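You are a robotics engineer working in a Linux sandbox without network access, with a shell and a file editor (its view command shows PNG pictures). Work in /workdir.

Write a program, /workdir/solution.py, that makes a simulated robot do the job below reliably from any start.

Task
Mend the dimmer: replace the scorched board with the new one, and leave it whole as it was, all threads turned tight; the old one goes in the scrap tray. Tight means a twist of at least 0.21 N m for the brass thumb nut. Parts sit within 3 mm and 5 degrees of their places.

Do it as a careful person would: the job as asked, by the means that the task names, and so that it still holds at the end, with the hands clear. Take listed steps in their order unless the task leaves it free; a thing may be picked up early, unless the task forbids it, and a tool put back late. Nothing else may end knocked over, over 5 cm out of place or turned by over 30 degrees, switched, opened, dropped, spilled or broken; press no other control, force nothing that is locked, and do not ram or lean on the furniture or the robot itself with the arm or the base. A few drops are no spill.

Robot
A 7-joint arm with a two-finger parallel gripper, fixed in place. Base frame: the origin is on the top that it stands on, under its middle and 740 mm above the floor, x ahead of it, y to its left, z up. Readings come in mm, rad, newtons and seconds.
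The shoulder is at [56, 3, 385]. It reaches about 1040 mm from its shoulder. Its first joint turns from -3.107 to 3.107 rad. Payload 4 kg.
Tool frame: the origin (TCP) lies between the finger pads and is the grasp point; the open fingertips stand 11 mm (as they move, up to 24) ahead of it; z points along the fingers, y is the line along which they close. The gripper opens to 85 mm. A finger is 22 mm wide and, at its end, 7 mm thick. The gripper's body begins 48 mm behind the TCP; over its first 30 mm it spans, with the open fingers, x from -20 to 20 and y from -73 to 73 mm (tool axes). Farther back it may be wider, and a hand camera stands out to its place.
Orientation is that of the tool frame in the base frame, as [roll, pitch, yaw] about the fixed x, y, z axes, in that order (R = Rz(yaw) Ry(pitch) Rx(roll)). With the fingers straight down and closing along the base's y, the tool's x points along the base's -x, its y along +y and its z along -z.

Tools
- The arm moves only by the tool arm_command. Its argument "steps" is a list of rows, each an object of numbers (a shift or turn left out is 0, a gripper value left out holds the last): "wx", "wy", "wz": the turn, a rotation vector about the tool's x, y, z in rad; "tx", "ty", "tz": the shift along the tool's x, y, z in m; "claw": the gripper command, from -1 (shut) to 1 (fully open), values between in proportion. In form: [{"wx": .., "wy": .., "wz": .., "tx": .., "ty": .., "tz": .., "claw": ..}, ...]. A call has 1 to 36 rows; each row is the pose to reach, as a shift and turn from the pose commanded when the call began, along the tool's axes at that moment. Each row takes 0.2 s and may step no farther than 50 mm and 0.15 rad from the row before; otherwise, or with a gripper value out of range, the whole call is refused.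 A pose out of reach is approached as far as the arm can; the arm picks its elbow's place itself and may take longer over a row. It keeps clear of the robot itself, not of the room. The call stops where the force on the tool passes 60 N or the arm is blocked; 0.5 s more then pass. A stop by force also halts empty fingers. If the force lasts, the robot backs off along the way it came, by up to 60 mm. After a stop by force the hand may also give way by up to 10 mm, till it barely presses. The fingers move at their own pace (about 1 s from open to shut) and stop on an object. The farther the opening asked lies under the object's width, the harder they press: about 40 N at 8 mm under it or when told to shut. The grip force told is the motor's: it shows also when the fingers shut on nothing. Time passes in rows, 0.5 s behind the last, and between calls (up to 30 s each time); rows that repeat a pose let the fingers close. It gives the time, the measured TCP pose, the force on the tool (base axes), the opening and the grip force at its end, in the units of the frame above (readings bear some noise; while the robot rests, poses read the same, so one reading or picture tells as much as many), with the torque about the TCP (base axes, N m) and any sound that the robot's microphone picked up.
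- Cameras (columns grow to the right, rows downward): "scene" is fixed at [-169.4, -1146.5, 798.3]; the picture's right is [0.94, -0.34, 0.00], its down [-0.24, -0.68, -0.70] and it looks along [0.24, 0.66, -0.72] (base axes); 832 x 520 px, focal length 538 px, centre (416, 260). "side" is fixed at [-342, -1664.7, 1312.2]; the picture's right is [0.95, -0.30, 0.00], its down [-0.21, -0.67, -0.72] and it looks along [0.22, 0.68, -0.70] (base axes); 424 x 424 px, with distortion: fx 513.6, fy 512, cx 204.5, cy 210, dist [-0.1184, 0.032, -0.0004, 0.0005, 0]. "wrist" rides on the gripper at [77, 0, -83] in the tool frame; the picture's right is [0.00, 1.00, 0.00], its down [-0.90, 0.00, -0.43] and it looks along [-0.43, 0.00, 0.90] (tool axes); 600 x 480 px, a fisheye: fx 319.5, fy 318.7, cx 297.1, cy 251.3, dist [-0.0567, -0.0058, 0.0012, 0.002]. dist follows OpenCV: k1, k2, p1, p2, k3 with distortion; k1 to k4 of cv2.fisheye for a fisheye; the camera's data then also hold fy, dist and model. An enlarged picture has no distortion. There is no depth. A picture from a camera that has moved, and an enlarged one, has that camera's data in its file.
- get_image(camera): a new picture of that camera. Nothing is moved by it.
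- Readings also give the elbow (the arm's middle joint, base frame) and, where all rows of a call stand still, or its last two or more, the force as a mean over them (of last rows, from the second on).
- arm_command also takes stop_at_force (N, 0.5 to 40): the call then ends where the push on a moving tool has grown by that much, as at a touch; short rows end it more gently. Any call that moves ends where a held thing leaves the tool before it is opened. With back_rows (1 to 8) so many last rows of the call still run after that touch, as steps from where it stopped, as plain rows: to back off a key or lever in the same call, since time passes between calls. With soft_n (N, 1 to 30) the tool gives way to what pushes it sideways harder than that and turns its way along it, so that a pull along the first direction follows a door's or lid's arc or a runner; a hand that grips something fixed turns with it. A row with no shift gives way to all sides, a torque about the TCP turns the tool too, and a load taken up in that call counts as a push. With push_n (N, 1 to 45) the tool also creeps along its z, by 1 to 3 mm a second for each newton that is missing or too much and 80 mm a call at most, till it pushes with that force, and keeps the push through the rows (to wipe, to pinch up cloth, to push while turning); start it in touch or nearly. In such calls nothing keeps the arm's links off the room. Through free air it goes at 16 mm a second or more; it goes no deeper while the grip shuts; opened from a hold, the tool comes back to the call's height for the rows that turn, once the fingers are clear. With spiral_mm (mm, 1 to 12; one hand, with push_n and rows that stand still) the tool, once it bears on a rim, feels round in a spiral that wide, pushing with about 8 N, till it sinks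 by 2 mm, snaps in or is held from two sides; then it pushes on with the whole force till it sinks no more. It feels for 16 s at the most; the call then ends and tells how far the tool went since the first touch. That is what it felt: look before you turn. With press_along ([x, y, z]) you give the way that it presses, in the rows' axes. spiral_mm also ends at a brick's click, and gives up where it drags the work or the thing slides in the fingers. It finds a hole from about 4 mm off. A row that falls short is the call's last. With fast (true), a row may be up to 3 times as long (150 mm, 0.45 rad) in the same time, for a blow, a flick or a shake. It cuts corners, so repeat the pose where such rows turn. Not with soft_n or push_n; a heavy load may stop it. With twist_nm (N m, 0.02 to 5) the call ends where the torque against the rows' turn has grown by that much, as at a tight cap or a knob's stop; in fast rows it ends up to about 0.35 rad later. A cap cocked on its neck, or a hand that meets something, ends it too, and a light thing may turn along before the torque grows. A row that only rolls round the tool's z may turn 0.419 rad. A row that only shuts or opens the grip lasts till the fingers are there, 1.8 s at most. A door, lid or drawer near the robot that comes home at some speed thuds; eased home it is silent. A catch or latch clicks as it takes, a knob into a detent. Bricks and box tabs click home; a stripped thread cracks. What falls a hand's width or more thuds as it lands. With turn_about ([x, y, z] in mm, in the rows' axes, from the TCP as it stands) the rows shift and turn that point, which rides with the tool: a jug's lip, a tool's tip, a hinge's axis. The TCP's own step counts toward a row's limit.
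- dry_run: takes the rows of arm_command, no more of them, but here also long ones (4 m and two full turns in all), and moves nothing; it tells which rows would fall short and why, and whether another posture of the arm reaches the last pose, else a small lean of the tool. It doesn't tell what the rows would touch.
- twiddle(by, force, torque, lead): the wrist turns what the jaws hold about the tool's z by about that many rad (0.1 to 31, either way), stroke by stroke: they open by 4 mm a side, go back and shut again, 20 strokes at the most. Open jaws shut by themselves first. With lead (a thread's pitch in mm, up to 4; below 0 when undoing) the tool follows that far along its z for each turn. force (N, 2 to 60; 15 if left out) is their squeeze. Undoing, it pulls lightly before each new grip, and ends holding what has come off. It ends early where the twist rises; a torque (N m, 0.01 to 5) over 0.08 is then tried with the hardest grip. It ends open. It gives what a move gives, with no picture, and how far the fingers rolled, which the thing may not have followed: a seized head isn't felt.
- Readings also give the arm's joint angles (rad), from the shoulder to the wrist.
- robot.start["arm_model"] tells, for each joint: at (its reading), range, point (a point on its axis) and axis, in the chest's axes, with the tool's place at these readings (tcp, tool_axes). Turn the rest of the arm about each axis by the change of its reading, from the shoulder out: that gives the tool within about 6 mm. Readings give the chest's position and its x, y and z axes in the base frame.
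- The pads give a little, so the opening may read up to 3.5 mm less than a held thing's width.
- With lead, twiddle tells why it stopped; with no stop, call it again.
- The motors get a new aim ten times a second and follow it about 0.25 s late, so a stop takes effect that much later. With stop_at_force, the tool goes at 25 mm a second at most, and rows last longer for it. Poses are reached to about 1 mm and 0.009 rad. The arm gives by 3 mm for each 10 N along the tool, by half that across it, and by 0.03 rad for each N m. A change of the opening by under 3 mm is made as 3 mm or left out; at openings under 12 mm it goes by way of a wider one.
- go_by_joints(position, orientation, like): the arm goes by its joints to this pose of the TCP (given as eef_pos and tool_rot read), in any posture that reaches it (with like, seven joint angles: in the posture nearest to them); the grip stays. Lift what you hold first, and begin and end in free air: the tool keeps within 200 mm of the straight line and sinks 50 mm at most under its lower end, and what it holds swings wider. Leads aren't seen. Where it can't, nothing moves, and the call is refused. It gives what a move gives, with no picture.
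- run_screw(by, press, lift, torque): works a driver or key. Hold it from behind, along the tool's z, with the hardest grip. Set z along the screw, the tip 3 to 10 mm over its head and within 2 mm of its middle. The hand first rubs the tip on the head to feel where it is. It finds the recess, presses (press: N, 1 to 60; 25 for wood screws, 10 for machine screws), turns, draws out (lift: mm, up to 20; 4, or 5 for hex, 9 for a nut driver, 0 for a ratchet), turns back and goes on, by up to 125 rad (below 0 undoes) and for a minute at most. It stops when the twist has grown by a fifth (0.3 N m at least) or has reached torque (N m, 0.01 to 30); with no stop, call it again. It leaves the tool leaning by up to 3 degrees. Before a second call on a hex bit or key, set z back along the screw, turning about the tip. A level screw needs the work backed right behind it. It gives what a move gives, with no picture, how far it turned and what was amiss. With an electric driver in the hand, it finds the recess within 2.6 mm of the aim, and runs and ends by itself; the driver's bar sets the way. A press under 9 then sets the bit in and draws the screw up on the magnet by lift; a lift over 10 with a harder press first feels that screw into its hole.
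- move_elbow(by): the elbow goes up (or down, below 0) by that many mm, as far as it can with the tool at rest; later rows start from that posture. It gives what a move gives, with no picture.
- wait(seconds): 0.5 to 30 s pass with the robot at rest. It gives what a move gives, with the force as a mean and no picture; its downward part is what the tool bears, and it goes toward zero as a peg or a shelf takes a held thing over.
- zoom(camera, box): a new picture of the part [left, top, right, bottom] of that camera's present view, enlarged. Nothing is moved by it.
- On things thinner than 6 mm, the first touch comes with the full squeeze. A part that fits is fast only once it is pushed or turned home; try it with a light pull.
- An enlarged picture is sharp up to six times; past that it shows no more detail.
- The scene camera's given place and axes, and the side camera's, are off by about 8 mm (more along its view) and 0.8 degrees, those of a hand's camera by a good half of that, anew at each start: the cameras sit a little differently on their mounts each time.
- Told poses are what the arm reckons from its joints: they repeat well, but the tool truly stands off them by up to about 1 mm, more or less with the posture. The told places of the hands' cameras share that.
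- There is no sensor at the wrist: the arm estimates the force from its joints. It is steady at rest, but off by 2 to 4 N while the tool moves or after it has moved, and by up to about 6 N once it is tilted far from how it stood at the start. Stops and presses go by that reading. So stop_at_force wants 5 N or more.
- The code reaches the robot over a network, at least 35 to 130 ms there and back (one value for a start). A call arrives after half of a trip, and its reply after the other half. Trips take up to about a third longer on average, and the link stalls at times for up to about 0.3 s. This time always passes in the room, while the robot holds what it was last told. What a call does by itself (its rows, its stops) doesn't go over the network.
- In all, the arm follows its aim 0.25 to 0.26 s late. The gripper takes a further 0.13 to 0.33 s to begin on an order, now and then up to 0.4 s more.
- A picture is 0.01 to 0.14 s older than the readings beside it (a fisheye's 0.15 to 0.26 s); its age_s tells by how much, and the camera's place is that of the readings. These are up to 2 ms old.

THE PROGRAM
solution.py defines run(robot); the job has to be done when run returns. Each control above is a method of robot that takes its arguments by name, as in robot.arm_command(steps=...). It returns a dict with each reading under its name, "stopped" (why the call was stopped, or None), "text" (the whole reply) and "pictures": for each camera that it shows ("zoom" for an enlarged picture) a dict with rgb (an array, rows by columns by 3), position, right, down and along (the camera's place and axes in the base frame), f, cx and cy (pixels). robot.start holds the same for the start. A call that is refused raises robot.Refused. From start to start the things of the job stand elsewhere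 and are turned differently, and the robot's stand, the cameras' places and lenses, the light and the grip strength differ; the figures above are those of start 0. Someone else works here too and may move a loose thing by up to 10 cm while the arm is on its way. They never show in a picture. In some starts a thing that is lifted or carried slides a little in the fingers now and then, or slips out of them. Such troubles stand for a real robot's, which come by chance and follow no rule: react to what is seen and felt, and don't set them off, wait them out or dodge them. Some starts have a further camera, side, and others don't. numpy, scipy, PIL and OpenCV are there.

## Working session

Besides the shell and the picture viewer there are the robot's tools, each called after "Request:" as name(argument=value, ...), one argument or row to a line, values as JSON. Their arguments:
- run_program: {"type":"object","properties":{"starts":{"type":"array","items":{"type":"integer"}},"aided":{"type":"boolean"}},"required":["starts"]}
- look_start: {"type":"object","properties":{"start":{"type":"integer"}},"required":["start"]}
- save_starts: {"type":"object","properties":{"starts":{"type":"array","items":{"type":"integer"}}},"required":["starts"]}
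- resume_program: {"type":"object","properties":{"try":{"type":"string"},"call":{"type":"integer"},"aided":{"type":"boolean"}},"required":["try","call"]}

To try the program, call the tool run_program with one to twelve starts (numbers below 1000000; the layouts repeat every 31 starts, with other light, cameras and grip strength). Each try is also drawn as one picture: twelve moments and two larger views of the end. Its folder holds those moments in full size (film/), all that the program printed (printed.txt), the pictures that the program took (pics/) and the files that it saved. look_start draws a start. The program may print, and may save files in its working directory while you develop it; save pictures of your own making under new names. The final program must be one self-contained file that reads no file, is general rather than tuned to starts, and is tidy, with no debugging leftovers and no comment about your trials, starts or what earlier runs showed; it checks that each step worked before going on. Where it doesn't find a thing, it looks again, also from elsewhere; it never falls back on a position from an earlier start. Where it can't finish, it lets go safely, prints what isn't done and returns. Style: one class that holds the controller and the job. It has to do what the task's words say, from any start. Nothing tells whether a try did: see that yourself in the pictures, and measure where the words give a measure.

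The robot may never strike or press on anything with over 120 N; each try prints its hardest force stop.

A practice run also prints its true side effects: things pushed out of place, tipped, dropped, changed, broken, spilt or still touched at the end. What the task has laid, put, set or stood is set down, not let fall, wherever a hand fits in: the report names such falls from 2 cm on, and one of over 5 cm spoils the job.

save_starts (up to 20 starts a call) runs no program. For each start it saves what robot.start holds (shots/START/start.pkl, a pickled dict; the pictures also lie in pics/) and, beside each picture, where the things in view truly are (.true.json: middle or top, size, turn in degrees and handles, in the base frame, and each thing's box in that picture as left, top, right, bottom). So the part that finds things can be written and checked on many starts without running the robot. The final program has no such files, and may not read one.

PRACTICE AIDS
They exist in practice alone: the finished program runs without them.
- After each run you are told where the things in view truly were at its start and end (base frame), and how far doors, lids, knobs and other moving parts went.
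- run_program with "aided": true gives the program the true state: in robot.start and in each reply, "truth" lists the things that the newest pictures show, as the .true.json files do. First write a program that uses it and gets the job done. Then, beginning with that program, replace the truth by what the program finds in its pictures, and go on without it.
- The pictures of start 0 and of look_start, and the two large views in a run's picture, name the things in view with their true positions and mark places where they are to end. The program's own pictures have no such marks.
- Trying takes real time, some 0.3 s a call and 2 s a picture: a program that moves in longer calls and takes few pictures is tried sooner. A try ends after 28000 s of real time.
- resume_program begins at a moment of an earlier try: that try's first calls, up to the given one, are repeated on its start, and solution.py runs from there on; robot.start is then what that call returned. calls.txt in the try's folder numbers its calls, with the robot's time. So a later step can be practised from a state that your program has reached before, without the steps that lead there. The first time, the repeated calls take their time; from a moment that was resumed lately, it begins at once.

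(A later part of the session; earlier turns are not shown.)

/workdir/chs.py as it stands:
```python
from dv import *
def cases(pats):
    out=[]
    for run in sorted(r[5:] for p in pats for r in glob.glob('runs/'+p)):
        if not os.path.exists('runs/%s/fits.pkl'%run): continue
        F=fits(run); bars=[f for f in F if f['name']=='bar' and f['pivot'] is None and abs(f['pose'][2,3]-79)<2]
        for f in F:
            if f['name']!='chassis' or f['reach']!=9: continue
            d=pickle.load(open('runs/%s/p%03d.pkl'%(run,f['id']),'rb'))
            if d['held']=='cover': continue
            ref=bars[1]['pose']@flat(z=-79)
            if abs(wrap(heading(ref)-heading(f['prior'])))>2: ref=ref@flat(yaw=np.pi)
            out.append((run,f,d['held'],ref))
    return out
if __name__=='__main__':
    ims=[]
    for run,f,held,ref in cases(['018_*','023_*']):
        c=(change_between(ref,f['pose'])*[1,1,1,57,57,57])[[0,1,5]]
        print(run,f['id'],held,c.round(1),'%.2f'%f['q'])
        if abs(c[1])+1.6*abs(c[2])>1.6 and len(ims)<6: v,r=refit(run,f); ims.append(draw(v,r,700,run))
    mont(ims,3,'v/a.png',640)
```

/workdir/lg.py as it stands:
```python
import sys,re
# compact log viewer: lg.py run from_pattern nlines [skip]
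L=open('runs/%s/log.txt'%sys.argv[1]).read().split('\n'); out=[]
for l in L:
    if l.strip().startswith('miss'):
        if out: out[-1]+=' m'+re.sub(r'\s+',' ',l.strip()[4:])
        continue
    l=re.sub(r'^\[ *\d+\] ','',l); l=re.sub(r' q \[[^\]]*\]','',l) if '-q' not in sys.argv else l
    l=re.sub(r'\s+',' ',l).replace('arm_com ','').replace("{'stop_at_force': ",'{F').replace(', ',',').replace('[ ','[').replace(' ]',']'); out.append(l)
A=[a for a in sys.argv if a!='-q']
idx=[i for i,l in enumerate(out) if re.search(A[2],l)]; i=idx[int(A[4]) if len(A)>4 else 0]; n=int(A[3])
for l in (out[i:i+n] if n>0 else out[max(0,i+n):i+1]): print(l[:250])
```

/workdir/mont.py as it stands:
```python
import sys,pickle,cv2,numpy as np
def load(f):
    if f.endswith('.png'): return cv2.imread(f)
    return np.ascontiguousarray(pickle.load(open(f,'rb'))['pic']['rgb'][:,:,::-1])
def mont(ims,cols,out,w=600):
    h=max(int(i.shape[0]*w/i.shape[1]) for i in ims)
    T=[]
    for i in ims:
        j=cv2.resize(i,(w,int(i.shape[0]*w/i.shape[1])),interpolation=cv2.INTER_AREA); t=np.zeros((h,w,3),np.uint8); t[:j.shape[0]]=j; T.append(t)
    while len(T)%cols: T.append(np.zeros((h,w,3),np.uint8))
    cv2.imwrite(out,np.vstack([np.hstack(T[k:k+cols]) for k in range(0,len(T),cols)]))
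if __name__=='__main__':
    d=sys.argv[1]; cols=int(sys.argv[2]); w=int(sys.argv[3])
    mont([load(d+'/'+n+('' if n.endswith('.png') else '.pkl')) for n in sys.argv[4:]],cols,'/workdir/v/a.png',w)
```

View /workdir/v/a.png

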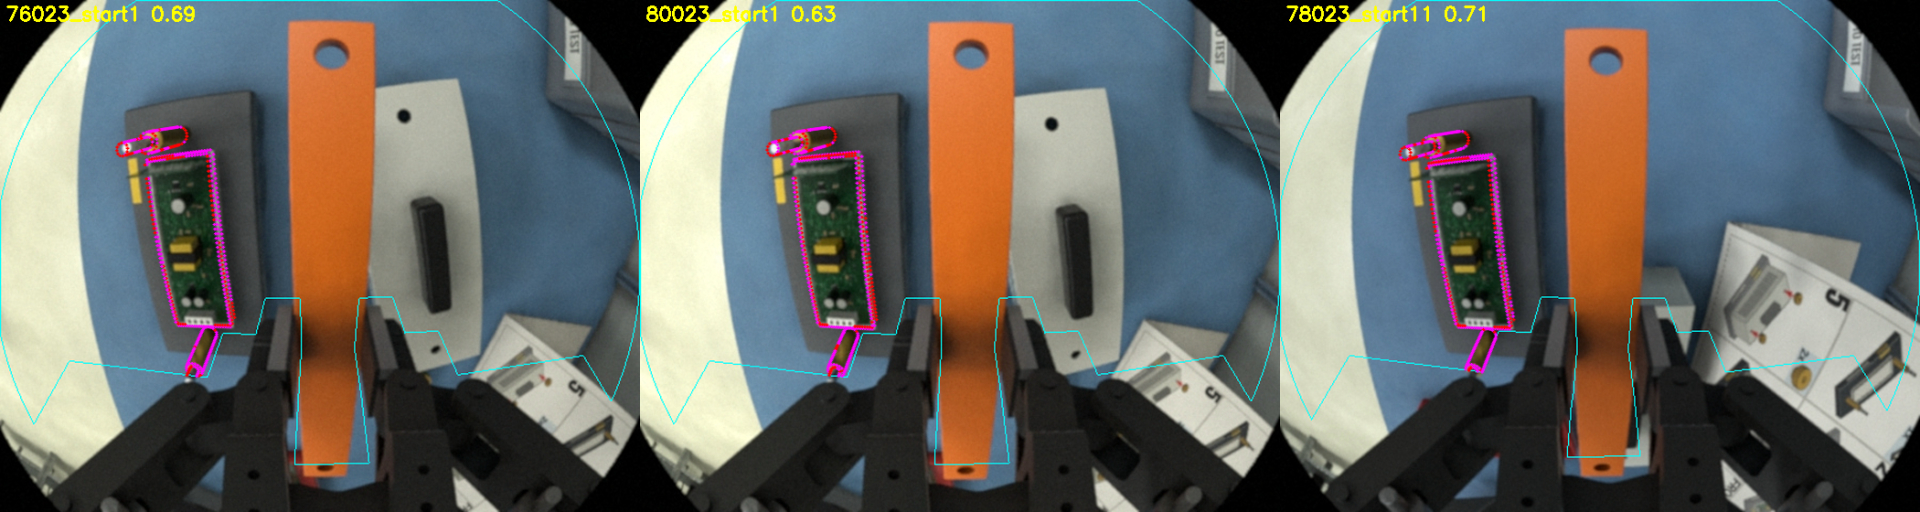

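```bash
cd /workdir && python chs.py | paste - - | cut -c1-200; for s in 2 3 5; do python lg.py 023_start$s 'did not go down' -11 0 | awk '!(/fit p/ && $2==p){print} {p=$2}' | sed "s/'press_along[^}]*}//; s/stopped in row \([0-9]*\): the force on.*got/STOP\1/" | cut -c1-330; done
```

```text
018_start0 61 new board [-0.1  0.1  0. ] 0.72	018_start0 71 bar [-0.1  0.1 -0.1] 0.83
018_start0 76 bar [-0.1 -0.  -0.1] 0.84	018_start0 81 bar [ 0.1 -0.1 -0.1] 0.85
018_start1 61 new board [ 0.8 -0.2 -0.1] 0.72	018_start1 71 bar [ 0.8 -0.1 -0.1] 0.79
018_start22 60 new board [-0.3  0.  -0.1] 0.73	018_start22 65 new board [-0.2  0.1 -0.2] 0.68
018_start22 70 new board [-0.3  0.1 -0.1] 0.74	018_start22 75 new board [-0.2  0.1 -0.1] 0.70
018_start22 80 new board [-0.2 -0.  -0.1] 0.70	018_start22 85 new board [-0.3  0.1 -0.1] 0.68
018_start7 61 new board [0.4 0.2 0.1] 0.74	018_start7 71 bar [0.3 0.  0.2] 0.77
018_start7 76 bar [ 0.4 -0.1  0.2] 0.78	018_start9 61 new board [ 0.1 -0.  -0. ] 0.75
018_start9 71 bar [ 0.1 -0.3  0.1] 0.91	023_start1 66 new board [ 1.  -0.3 -0.1] 0.68
023_start1 76 bar [ 1.1 -2.7  1. ] 0.68	023_start1 80 bar [ 0.8 -1.3  0.3] 0.65
023_start11 68 new board [ 0.5 -0.5  0.1] 0.66	023_start11 78 bar [ 0.4 -2.5  1. ] 0.70
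023_start12 66 new board [ 0.2  0.3 -0.1] 0.75	023_start12 76 bar [-0.   0.8 -0.1] 0.75
023_start13 66 new board [-0.2  0.8 -0.1] 0.69	023_start13 76 bar [-0.   0.4  0. ] 0.75
023_start2 64 new board [-0.6 -0.4 -0.1] 0.66	023_start2 68 new board [-0.6 -0.3 -0.1] 0.67
023_start2 78 new board [-0.4 -0.5 -0.1] 0.69	023_start2 88 bar [-0.5 -0.4 -0. ] 0.70
023_start3 65 new board [ 0.   0.4 -0.1] 0.67	023_start3 69 new board [ 0.2  0.4 -0. ] 0.69
023_start3 79 new board [ 0.4  0.4 -0. ] 0.69	023_start3 89 bar [ 0.2  0.4 -0.2] 0.78
023_start5 65 new board [ 0.3  0.  -0.3] 0.84	023_start5 69 new board [ 0.4  0.1 -0.2] 0.82
023_start5 79 bar [ 0.4 -0.3  0.3] 0.75	023_start6 66 new board [ 0.2 -0.1 -0.1] 0.82
023_start6 76 bar [ 0.3 -0.1 -0.1] 0.87	
 fit p065 board HELD q 0.78 n 234 [452.12 470.14 146.05 -147.02] change [-1.95 0.69 2.22 0.87 1.57 -0.29]
 #292 20 {F9} t 510.8 [449.5,469.3,75.3] F [1.5,-0.8,-0.9] gap 24.0 42.0  m [ 0.5 -0.1 1.1 0.9 0.2 0.3]
 #293 1 {F9} t 512.3 [448.9,470.1,68.6] F [1.9,-0.6,0.0] gap 24.0 41.4  m [-0.1 0.7 -0.6 0.8 0.3 2.3]
 #294 1 t 513.0 [449.1,470.2,69.0] F [1.9,-0.6,0.1] gap 24.0 41.6  m [ 0.1 0.8 -0.2 1.7 0.9 0.3]
 #295 1 t 513.8 [449.0,468.6,68.5] F [2.0,-0.3,-0.1] gap 24.0 42.2  m [ 0. -0.8 -0.7 1.7 0.9 0.3]
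 #296 1 t 514.5 [448.9,468.8,69.7] F [1.8,0.0,-0.5] gap 24.0 41.3  m [-0.1 -0.6 0.5 1.7 0.9 0.3]
 #297 1 t 515.3 [448.9,470.1,69.4] F [1.4,-0.4,-0.1] gap 24.0 41.6  m [-0.1 0.7 0.2 0.8 0.3 2.3]
 #298 11 {F5} t 517.5 [448.5,469.1,62.6] F [1.0,0.0,0.1] gap 24.0 41.7 ["STOP8"] m [-0.4 -0.6 6. 0.4 0.2 -0.
 #299 3 {'push_n': 6,'spiral_mm': 3, t 527.6 [447.2,469.0,61.3] F [0.6,-0.5,1.0] gap 24.0 41.8 ['the tool went since the first touch: [-1.1,-0.4,0.1]','stopped in row 3: i
 fit p066 board HELD q 0.81 n 234 [450.32 471.06 33.94 -146.2] change [-3.49 -0.46 4. -0.74 1.42 0.16]
!! set_down raised the new board did not go down into its place
 #320 20 {F9} t 610.5 [386.1,-17.1,77.2] F [-0.1,-0.9,0.4] gap 24.2 34.0  m [-0.3 -0.1 0.3 -2.6 -1.1 0.5]
 #321 1 {F9} t 611.3 [386.4,-17.4,72.0] F [0.1,-1.7,0.9] gap 24.2 33.8  m [ 0. -0.4 0.1 -2.8 -1.4 0.5]
 #322 1 t 612.1 [386.3,-17.4,72.2] F [-0.2,-1.5,0.9] gap 24.2 33.5  m [-0.1 -0.4 0.3 -2.8 -1.4 0.5]
 #323 11 {F5} t 613.8 [385.9,-17.2,70.0] F [-0.5,-1.2,2.2] gap 24.2 33.3 ["STOP5"] m [-0.5 -0.2 10.8 -3.9 3.
 #324 3 {'push_n': 6,'spiral_mm': 3, t 631.0 [387.0,-17.2,67.6] F [-1.0,-2.4,6.2] gap 24.2 34.3 ['the tool went since the first touch: [0.6,0.2,-2.0]'] m [ 1.1 0. -2.4 -4.5 
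 #325 7 {F5} t 632.2 [386.9,-17.2,67.6] F [-0.6,-1.3,-0.1] gap 24.2 33.3 ["STOP3"] m [-0.1 -0. 8.2 0. -0. -2
 #326 3 {'push_n': 6,'spiral_mm': 3, t 649.4 [386.0,-17.1,67.0] F [-0.8,-2.3,4.6] gap 24.2 33.6 ['the tool went since the first touch: [-1.0,0.0,-0.3]'] m [-0.9 0.1 -0.6 6.
 #327 7 {F5} t 650.7 [385.9,-17.1,67.1] F [-1.3,-2.0,0.8] gap 24.2 33.8 ["STOP3"] m [-0.1 0. 7.8 0. -0. 2. ]
 #328 3 {'push_n': 6,'spiral_mm': 3, t 667.9 [387.3,-17.3,66.7] F [-1.3,-3.7,5.1] gap 24.6 34.1 ['the tool went since the first touch: [1.3,-0.2,-0.4]'] m [ 1.4 -0.2 -0.4 0.
 fit p067 board HELD q 0.60 n 226 [380.89 -16.11 30.84 -9.3] change [-0.83 -0.08 -2.35 0.26 -2.26 0.88]
!! set_down raised the new board did not go down into its place
 #296 move_el 0 {'by': 120} t 505.1 [554.1,121.0,200.2] F [-1.2,-1.9,-1.0] gap 22.1 41.3 ['out of reach,approached as far as the arm can: row 1']
 #297 15 t 508.8 [450.6,78.1,175.3] F [0.4,0.2,2.1] gap 22.1 41.1  m [ 0.6 -0.2 -0.9 1.9 5.5 -3. ]
 fit p066 board HELD q 0.68 n 222 [448.48 77.2 143.22 -54.25] change [0.19 -0.21 0.73 0.26 -0.28 0.18]
 #300 20 {F9} t 514.8 [450.0,78.3,75.3] F [-0.7,-0.3,1.4] gap 22.1 41.5  m [ 0. -0.2 -0.9 4.5 7.6 3. ]
 #301 1 {F9} t 515.5 [450.5,78.3,70.9] F [-0.4,-2.1,0.3] gap 22.1 41.8  m [ 0.5 -0.2 -0.3 4.6 7.7 2.8]
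 #302 1 t 516.3 [450.3,78.2,70.5] F [-0.6,-2.5,0.4] gap 22.1 41.6  m [ 0.3 -0.3 -0.7 4.6 7.7 2.8]
 #303 1 t 517.1 [450.3,78.3,71.4] F [0.1,-0.3,0.5] gap 22.1 42.1  m [ 0.3 -0.2 0.2 -4.3 1.1 2.2]
 #304 11 {F5} t 519.7 [450.1,78.4,62.8] F [0.0,-0.8,1.0] gap 22.1 41.7 ["STOP10"] m [ 0.1 -0.1 4.3 4.2 4.9 1
 fit p067 board HELD q 0.72 n 223 [448.52 77.54 30.83 -53.84] change [0.09 0.05 0.98 0.15 -0.35 0.28]
!! set_down raised the new board did not go down into its place
```

```bash
cd /workdir && for s in 2 3 5; do grep -E 'fit p.*board' runs/023_start$s/log.txt | awk '$2=="fit"{k=$3} $3=="fit"{k=$4} {print}' | cut -c8-150 | sed 's/  */ /g' | awk '/p0(5[89]|6[0-9]|7[01])/' | awk '{a=$2; if(a==p && $0==q) next; p=a; q=$0; print}' | head -14; echo; done; python dv.py 023_start2 3 600 61 65 66; cp v/a.png v/b.png;  python dv.py 023_start3 3 600 62 66 67; python -c "
import cv2,numpy as np
cv2.imwrite('/workdir/v/a.png',np.vstack([cv2.imread('/workdir/v/b.png'),cv2.imread('/workdir/v/a.png')]))"
```

```text
 fit p059 board q 0.88 n 324 [ 551.07 329.43 -0. -128.36] change [ 1.84 -2.17 -0. -0. 0. -0.36]
 fit p060 board q 0.95 n 289 [ 551.12 328.99 -0. -128.34] change [ 0.31 0.31 0. -0. -0. 0.03]
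 fit p061 board HELD q 0.86 n 234 [ 551.7 329.15 0.33 -128.31] change [-0.4 0.24 0.4 -0. 0.14 -0.14]
 fit p062 board HELD q 0.87 n 234 [ 551.5 329.69 5.95 -128.32] change [-0.39 0.27 0.4 0.06 0.16 -0.14]
 fit p062 board HELD q 0.87 n 234 [ 551.51 329.69 5.95 -128.32] change [-0.39 0.27 0.4 0.05 0.16 -0.14]
 fit p065 board HELD q 0.87 n 234 [ 450.5 469.66 144.11 -146.81] change [-0.33 0.21 0.29 -0.02 0.01 -0.07]
 fit p065 board HELD q 0.78 n 234 [ 452.12 470.14 146.05 -147.02] change [-1.95 0.69 2.22 0.87 1.57 -0.29]
 fit p066 board HELD q 0.81 n 234 [ 450.32 471.06 33.94 -146.2 ] change [-3.49 -0.46 4. -0.74 1.42 0.16]
 fit p066 board HELD q 0.78 n 233 [ 451.58 471.83 35.24 -146.32] change [-4.96 -0.39 5.31 -0.45 1.42 0.04]
 fit p069 board HELD q 0.55 n 234 [ 451.15 469.26 140.42 -146.94] change [-1.85 0.71 -2.14 0.29 1.64 -0.21]
 fit p069 board HELD q 0.87 n 215 [ 446.19 465.63 131.92 -147.23] change [ 4.3 1.02 -10.62 0.46 -5.4 -0.48]
 fit p070 board HELD q 0.89 n 215 [ 448.18 467.92 29.7 -147.08] change [-0.29 0.3 0.26 0.16 -0. 0.05]
 fit p070 board HELD q 0.56 n 238 [ 453.15 471.69 37.54 -146.77] change [-6.47 -0.25 8.14 -0.12 4.86 0.41]
 fit p071 board q 0.89 n 291 [ 449.62 468.7 32.42 -146.72] change [-0.05 0.57 2.41 -0.6 0.73 -0.04]

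 fit p058 board q 0.89 n 287 [665.3 -33.33 3.96 3.91] change [-0.54 -0.22 -0.04 0.26 -0.81 -0.01]
 fit p060 board q 0.88 n 326 [202.87 160.86 0. 14.43] change [-3.6 1.85 0. -0. 0. 2.43]
 fit p061 board q 0.86 n 287 [203.05 160.73 0. 14.39] change [ 0.15 -0.17 0. 0. 0. -0.04]
 fit p062 board HELD q 0.79 n 221 [203.04 160.46 0.76 14.42] change [-0.51 -0.18 0.61 0.3 -0.15 -0.04]
 fit p062 board HELD q 0.79 n 222 [203.05 160.44 0.45 14.4 ] change [-0.49 -0.2 0.3 0.04 -0.38 -0.05]
 fit p063 board HELD q 0.86 n 221 [210.61 162.79 6.06 14.41] change [-0.59 -0.19 0.46 0.22 -0.19 -0.06]
 fit p063 board HELD q 0.80 n 223 [210.66 162.8 5.84 14.4 ] change [-0.54 -0.19 0.23 0.04 -0.41 -0.07]
 fit p066 board HELD q 0.80 n 222 [381.48 -16.86 143.58 -8.76] change [-0.34 -0.25 0.11 -0.09 -0.68 -0.05]
 fit p066 board HELD q 0.81 n 222 [381.48 -16.86 143.58 -8.76] change [-0.34 -0.25 0.11 -0.09 -0.68 -0.05]
 fit p067 board HELD q 0.60 n 226 [380.89 -16.11 30.84 -9.3 ] change [-0.83 -0.08 -2.35 0.26 -2.26 0.88]
 fit p067 board HELD q 0.62 n 222 [386.56 -17.45 35.08 -9.73] change [ 4.8 -0.44 2.13 0.19 -6. 0.43]
 fit p070 board HELD q 0.74 n 226 [292.85 131.61 51.18 40.01] change [-5.99 -0.01 -3.53 -0.44 2.35 0.29]
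 fit p070 board HELD q 0.78 n 224 [292.85 131.67 51.05 39.98] change [-5.95 0.03 -3.67 -0.21 2.17 0.25]
 fit p071 board HELD q 0.80 n 225 [297.05 134.28 0.98 39.9 ] change [-0.37 -0.25 0.1 -0.06 -0.6 -0.1 ]

 fit p058 board q 0.85 n 286 [705.73 121.22 4.27 9.15] change [ 0.43 0.36 0.27 0.11 -0.12 0.29]
 fit p060 board q 0.96 n 325 [263.21 69.2 -0. -78.47] change [ 2.5 1.06 -0. 0. 0. -2.47]
 fit p061 board q 0.75 n 306 [262.41 69.85 -0. -78.58] change [-0.79 -0.65 0. 0. -0. -0.1 ]
 fit p062 board HELD q 0.71 n 221 [262.51 69.53 0.75 -78.06] change [ 0.18 -0.14 0.73 0.28 -0.46 0.35]
 fit p062 board HELD q 0.72 n 220 [262.55 69.6 0.81 -78.06] change [ 0.12 -0.09 0.79 0.27 -0.48 0.36]
 fit p063 board HELD q 0.72 n 220 [266.37 69.97 6.27 -78.22] change [ 0.12 -0.01 0.84 0.19 -0.42 0.26]
 fit p063 board HELD q 0.71 n 220 [266.35 69.95 6.25 -78.2 ] change [ 0.13 -0.03 0.82 0.2 -0.42 0.27]
 fit p066 board HELD q 0.68 n 222 [448.48 77.2 143.22 -54.25] change [ 0.19 -0.21 0.73 0.26 -0.28 0.18]
 fit p066 board HELD q 0.68 n 222 [448.53 77.28 143.33 -54.38] change [ 0.15 -0.12 0.84 0.13 -0.22 0.05]
 fit p067 board HELD q 0.72 n 223 [448.52 77.54 30.83 -53.84] change [ 0.09 0.05 0.98 0.15 -0.35 0.28]
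 fit p067 board HELD q 0.77 n 227 [447.89 77.48 31.73 -54.12] change [-0.23 -0.49 1.88 -3.86 0.01 0. ]
 fit p070 board HELD q 0.73 n 224 [448.54 77.96 143.57 -54.12] change [ 0.27 1.11 0.33 3.95 -0.54 0.11]
 fit p070 board HELD q 0.68 n 223 [448.39 77.7 143.38 -54.11] change [ 0.4 0.83 0.15 3.98 -0.52 0.12]
 fit p071 board HELD q 0.76 n 225 [448.77 77.89 31.68 -53.99] change [-0. 0.37 1.42 0.71 -0.23 -0.52]
```

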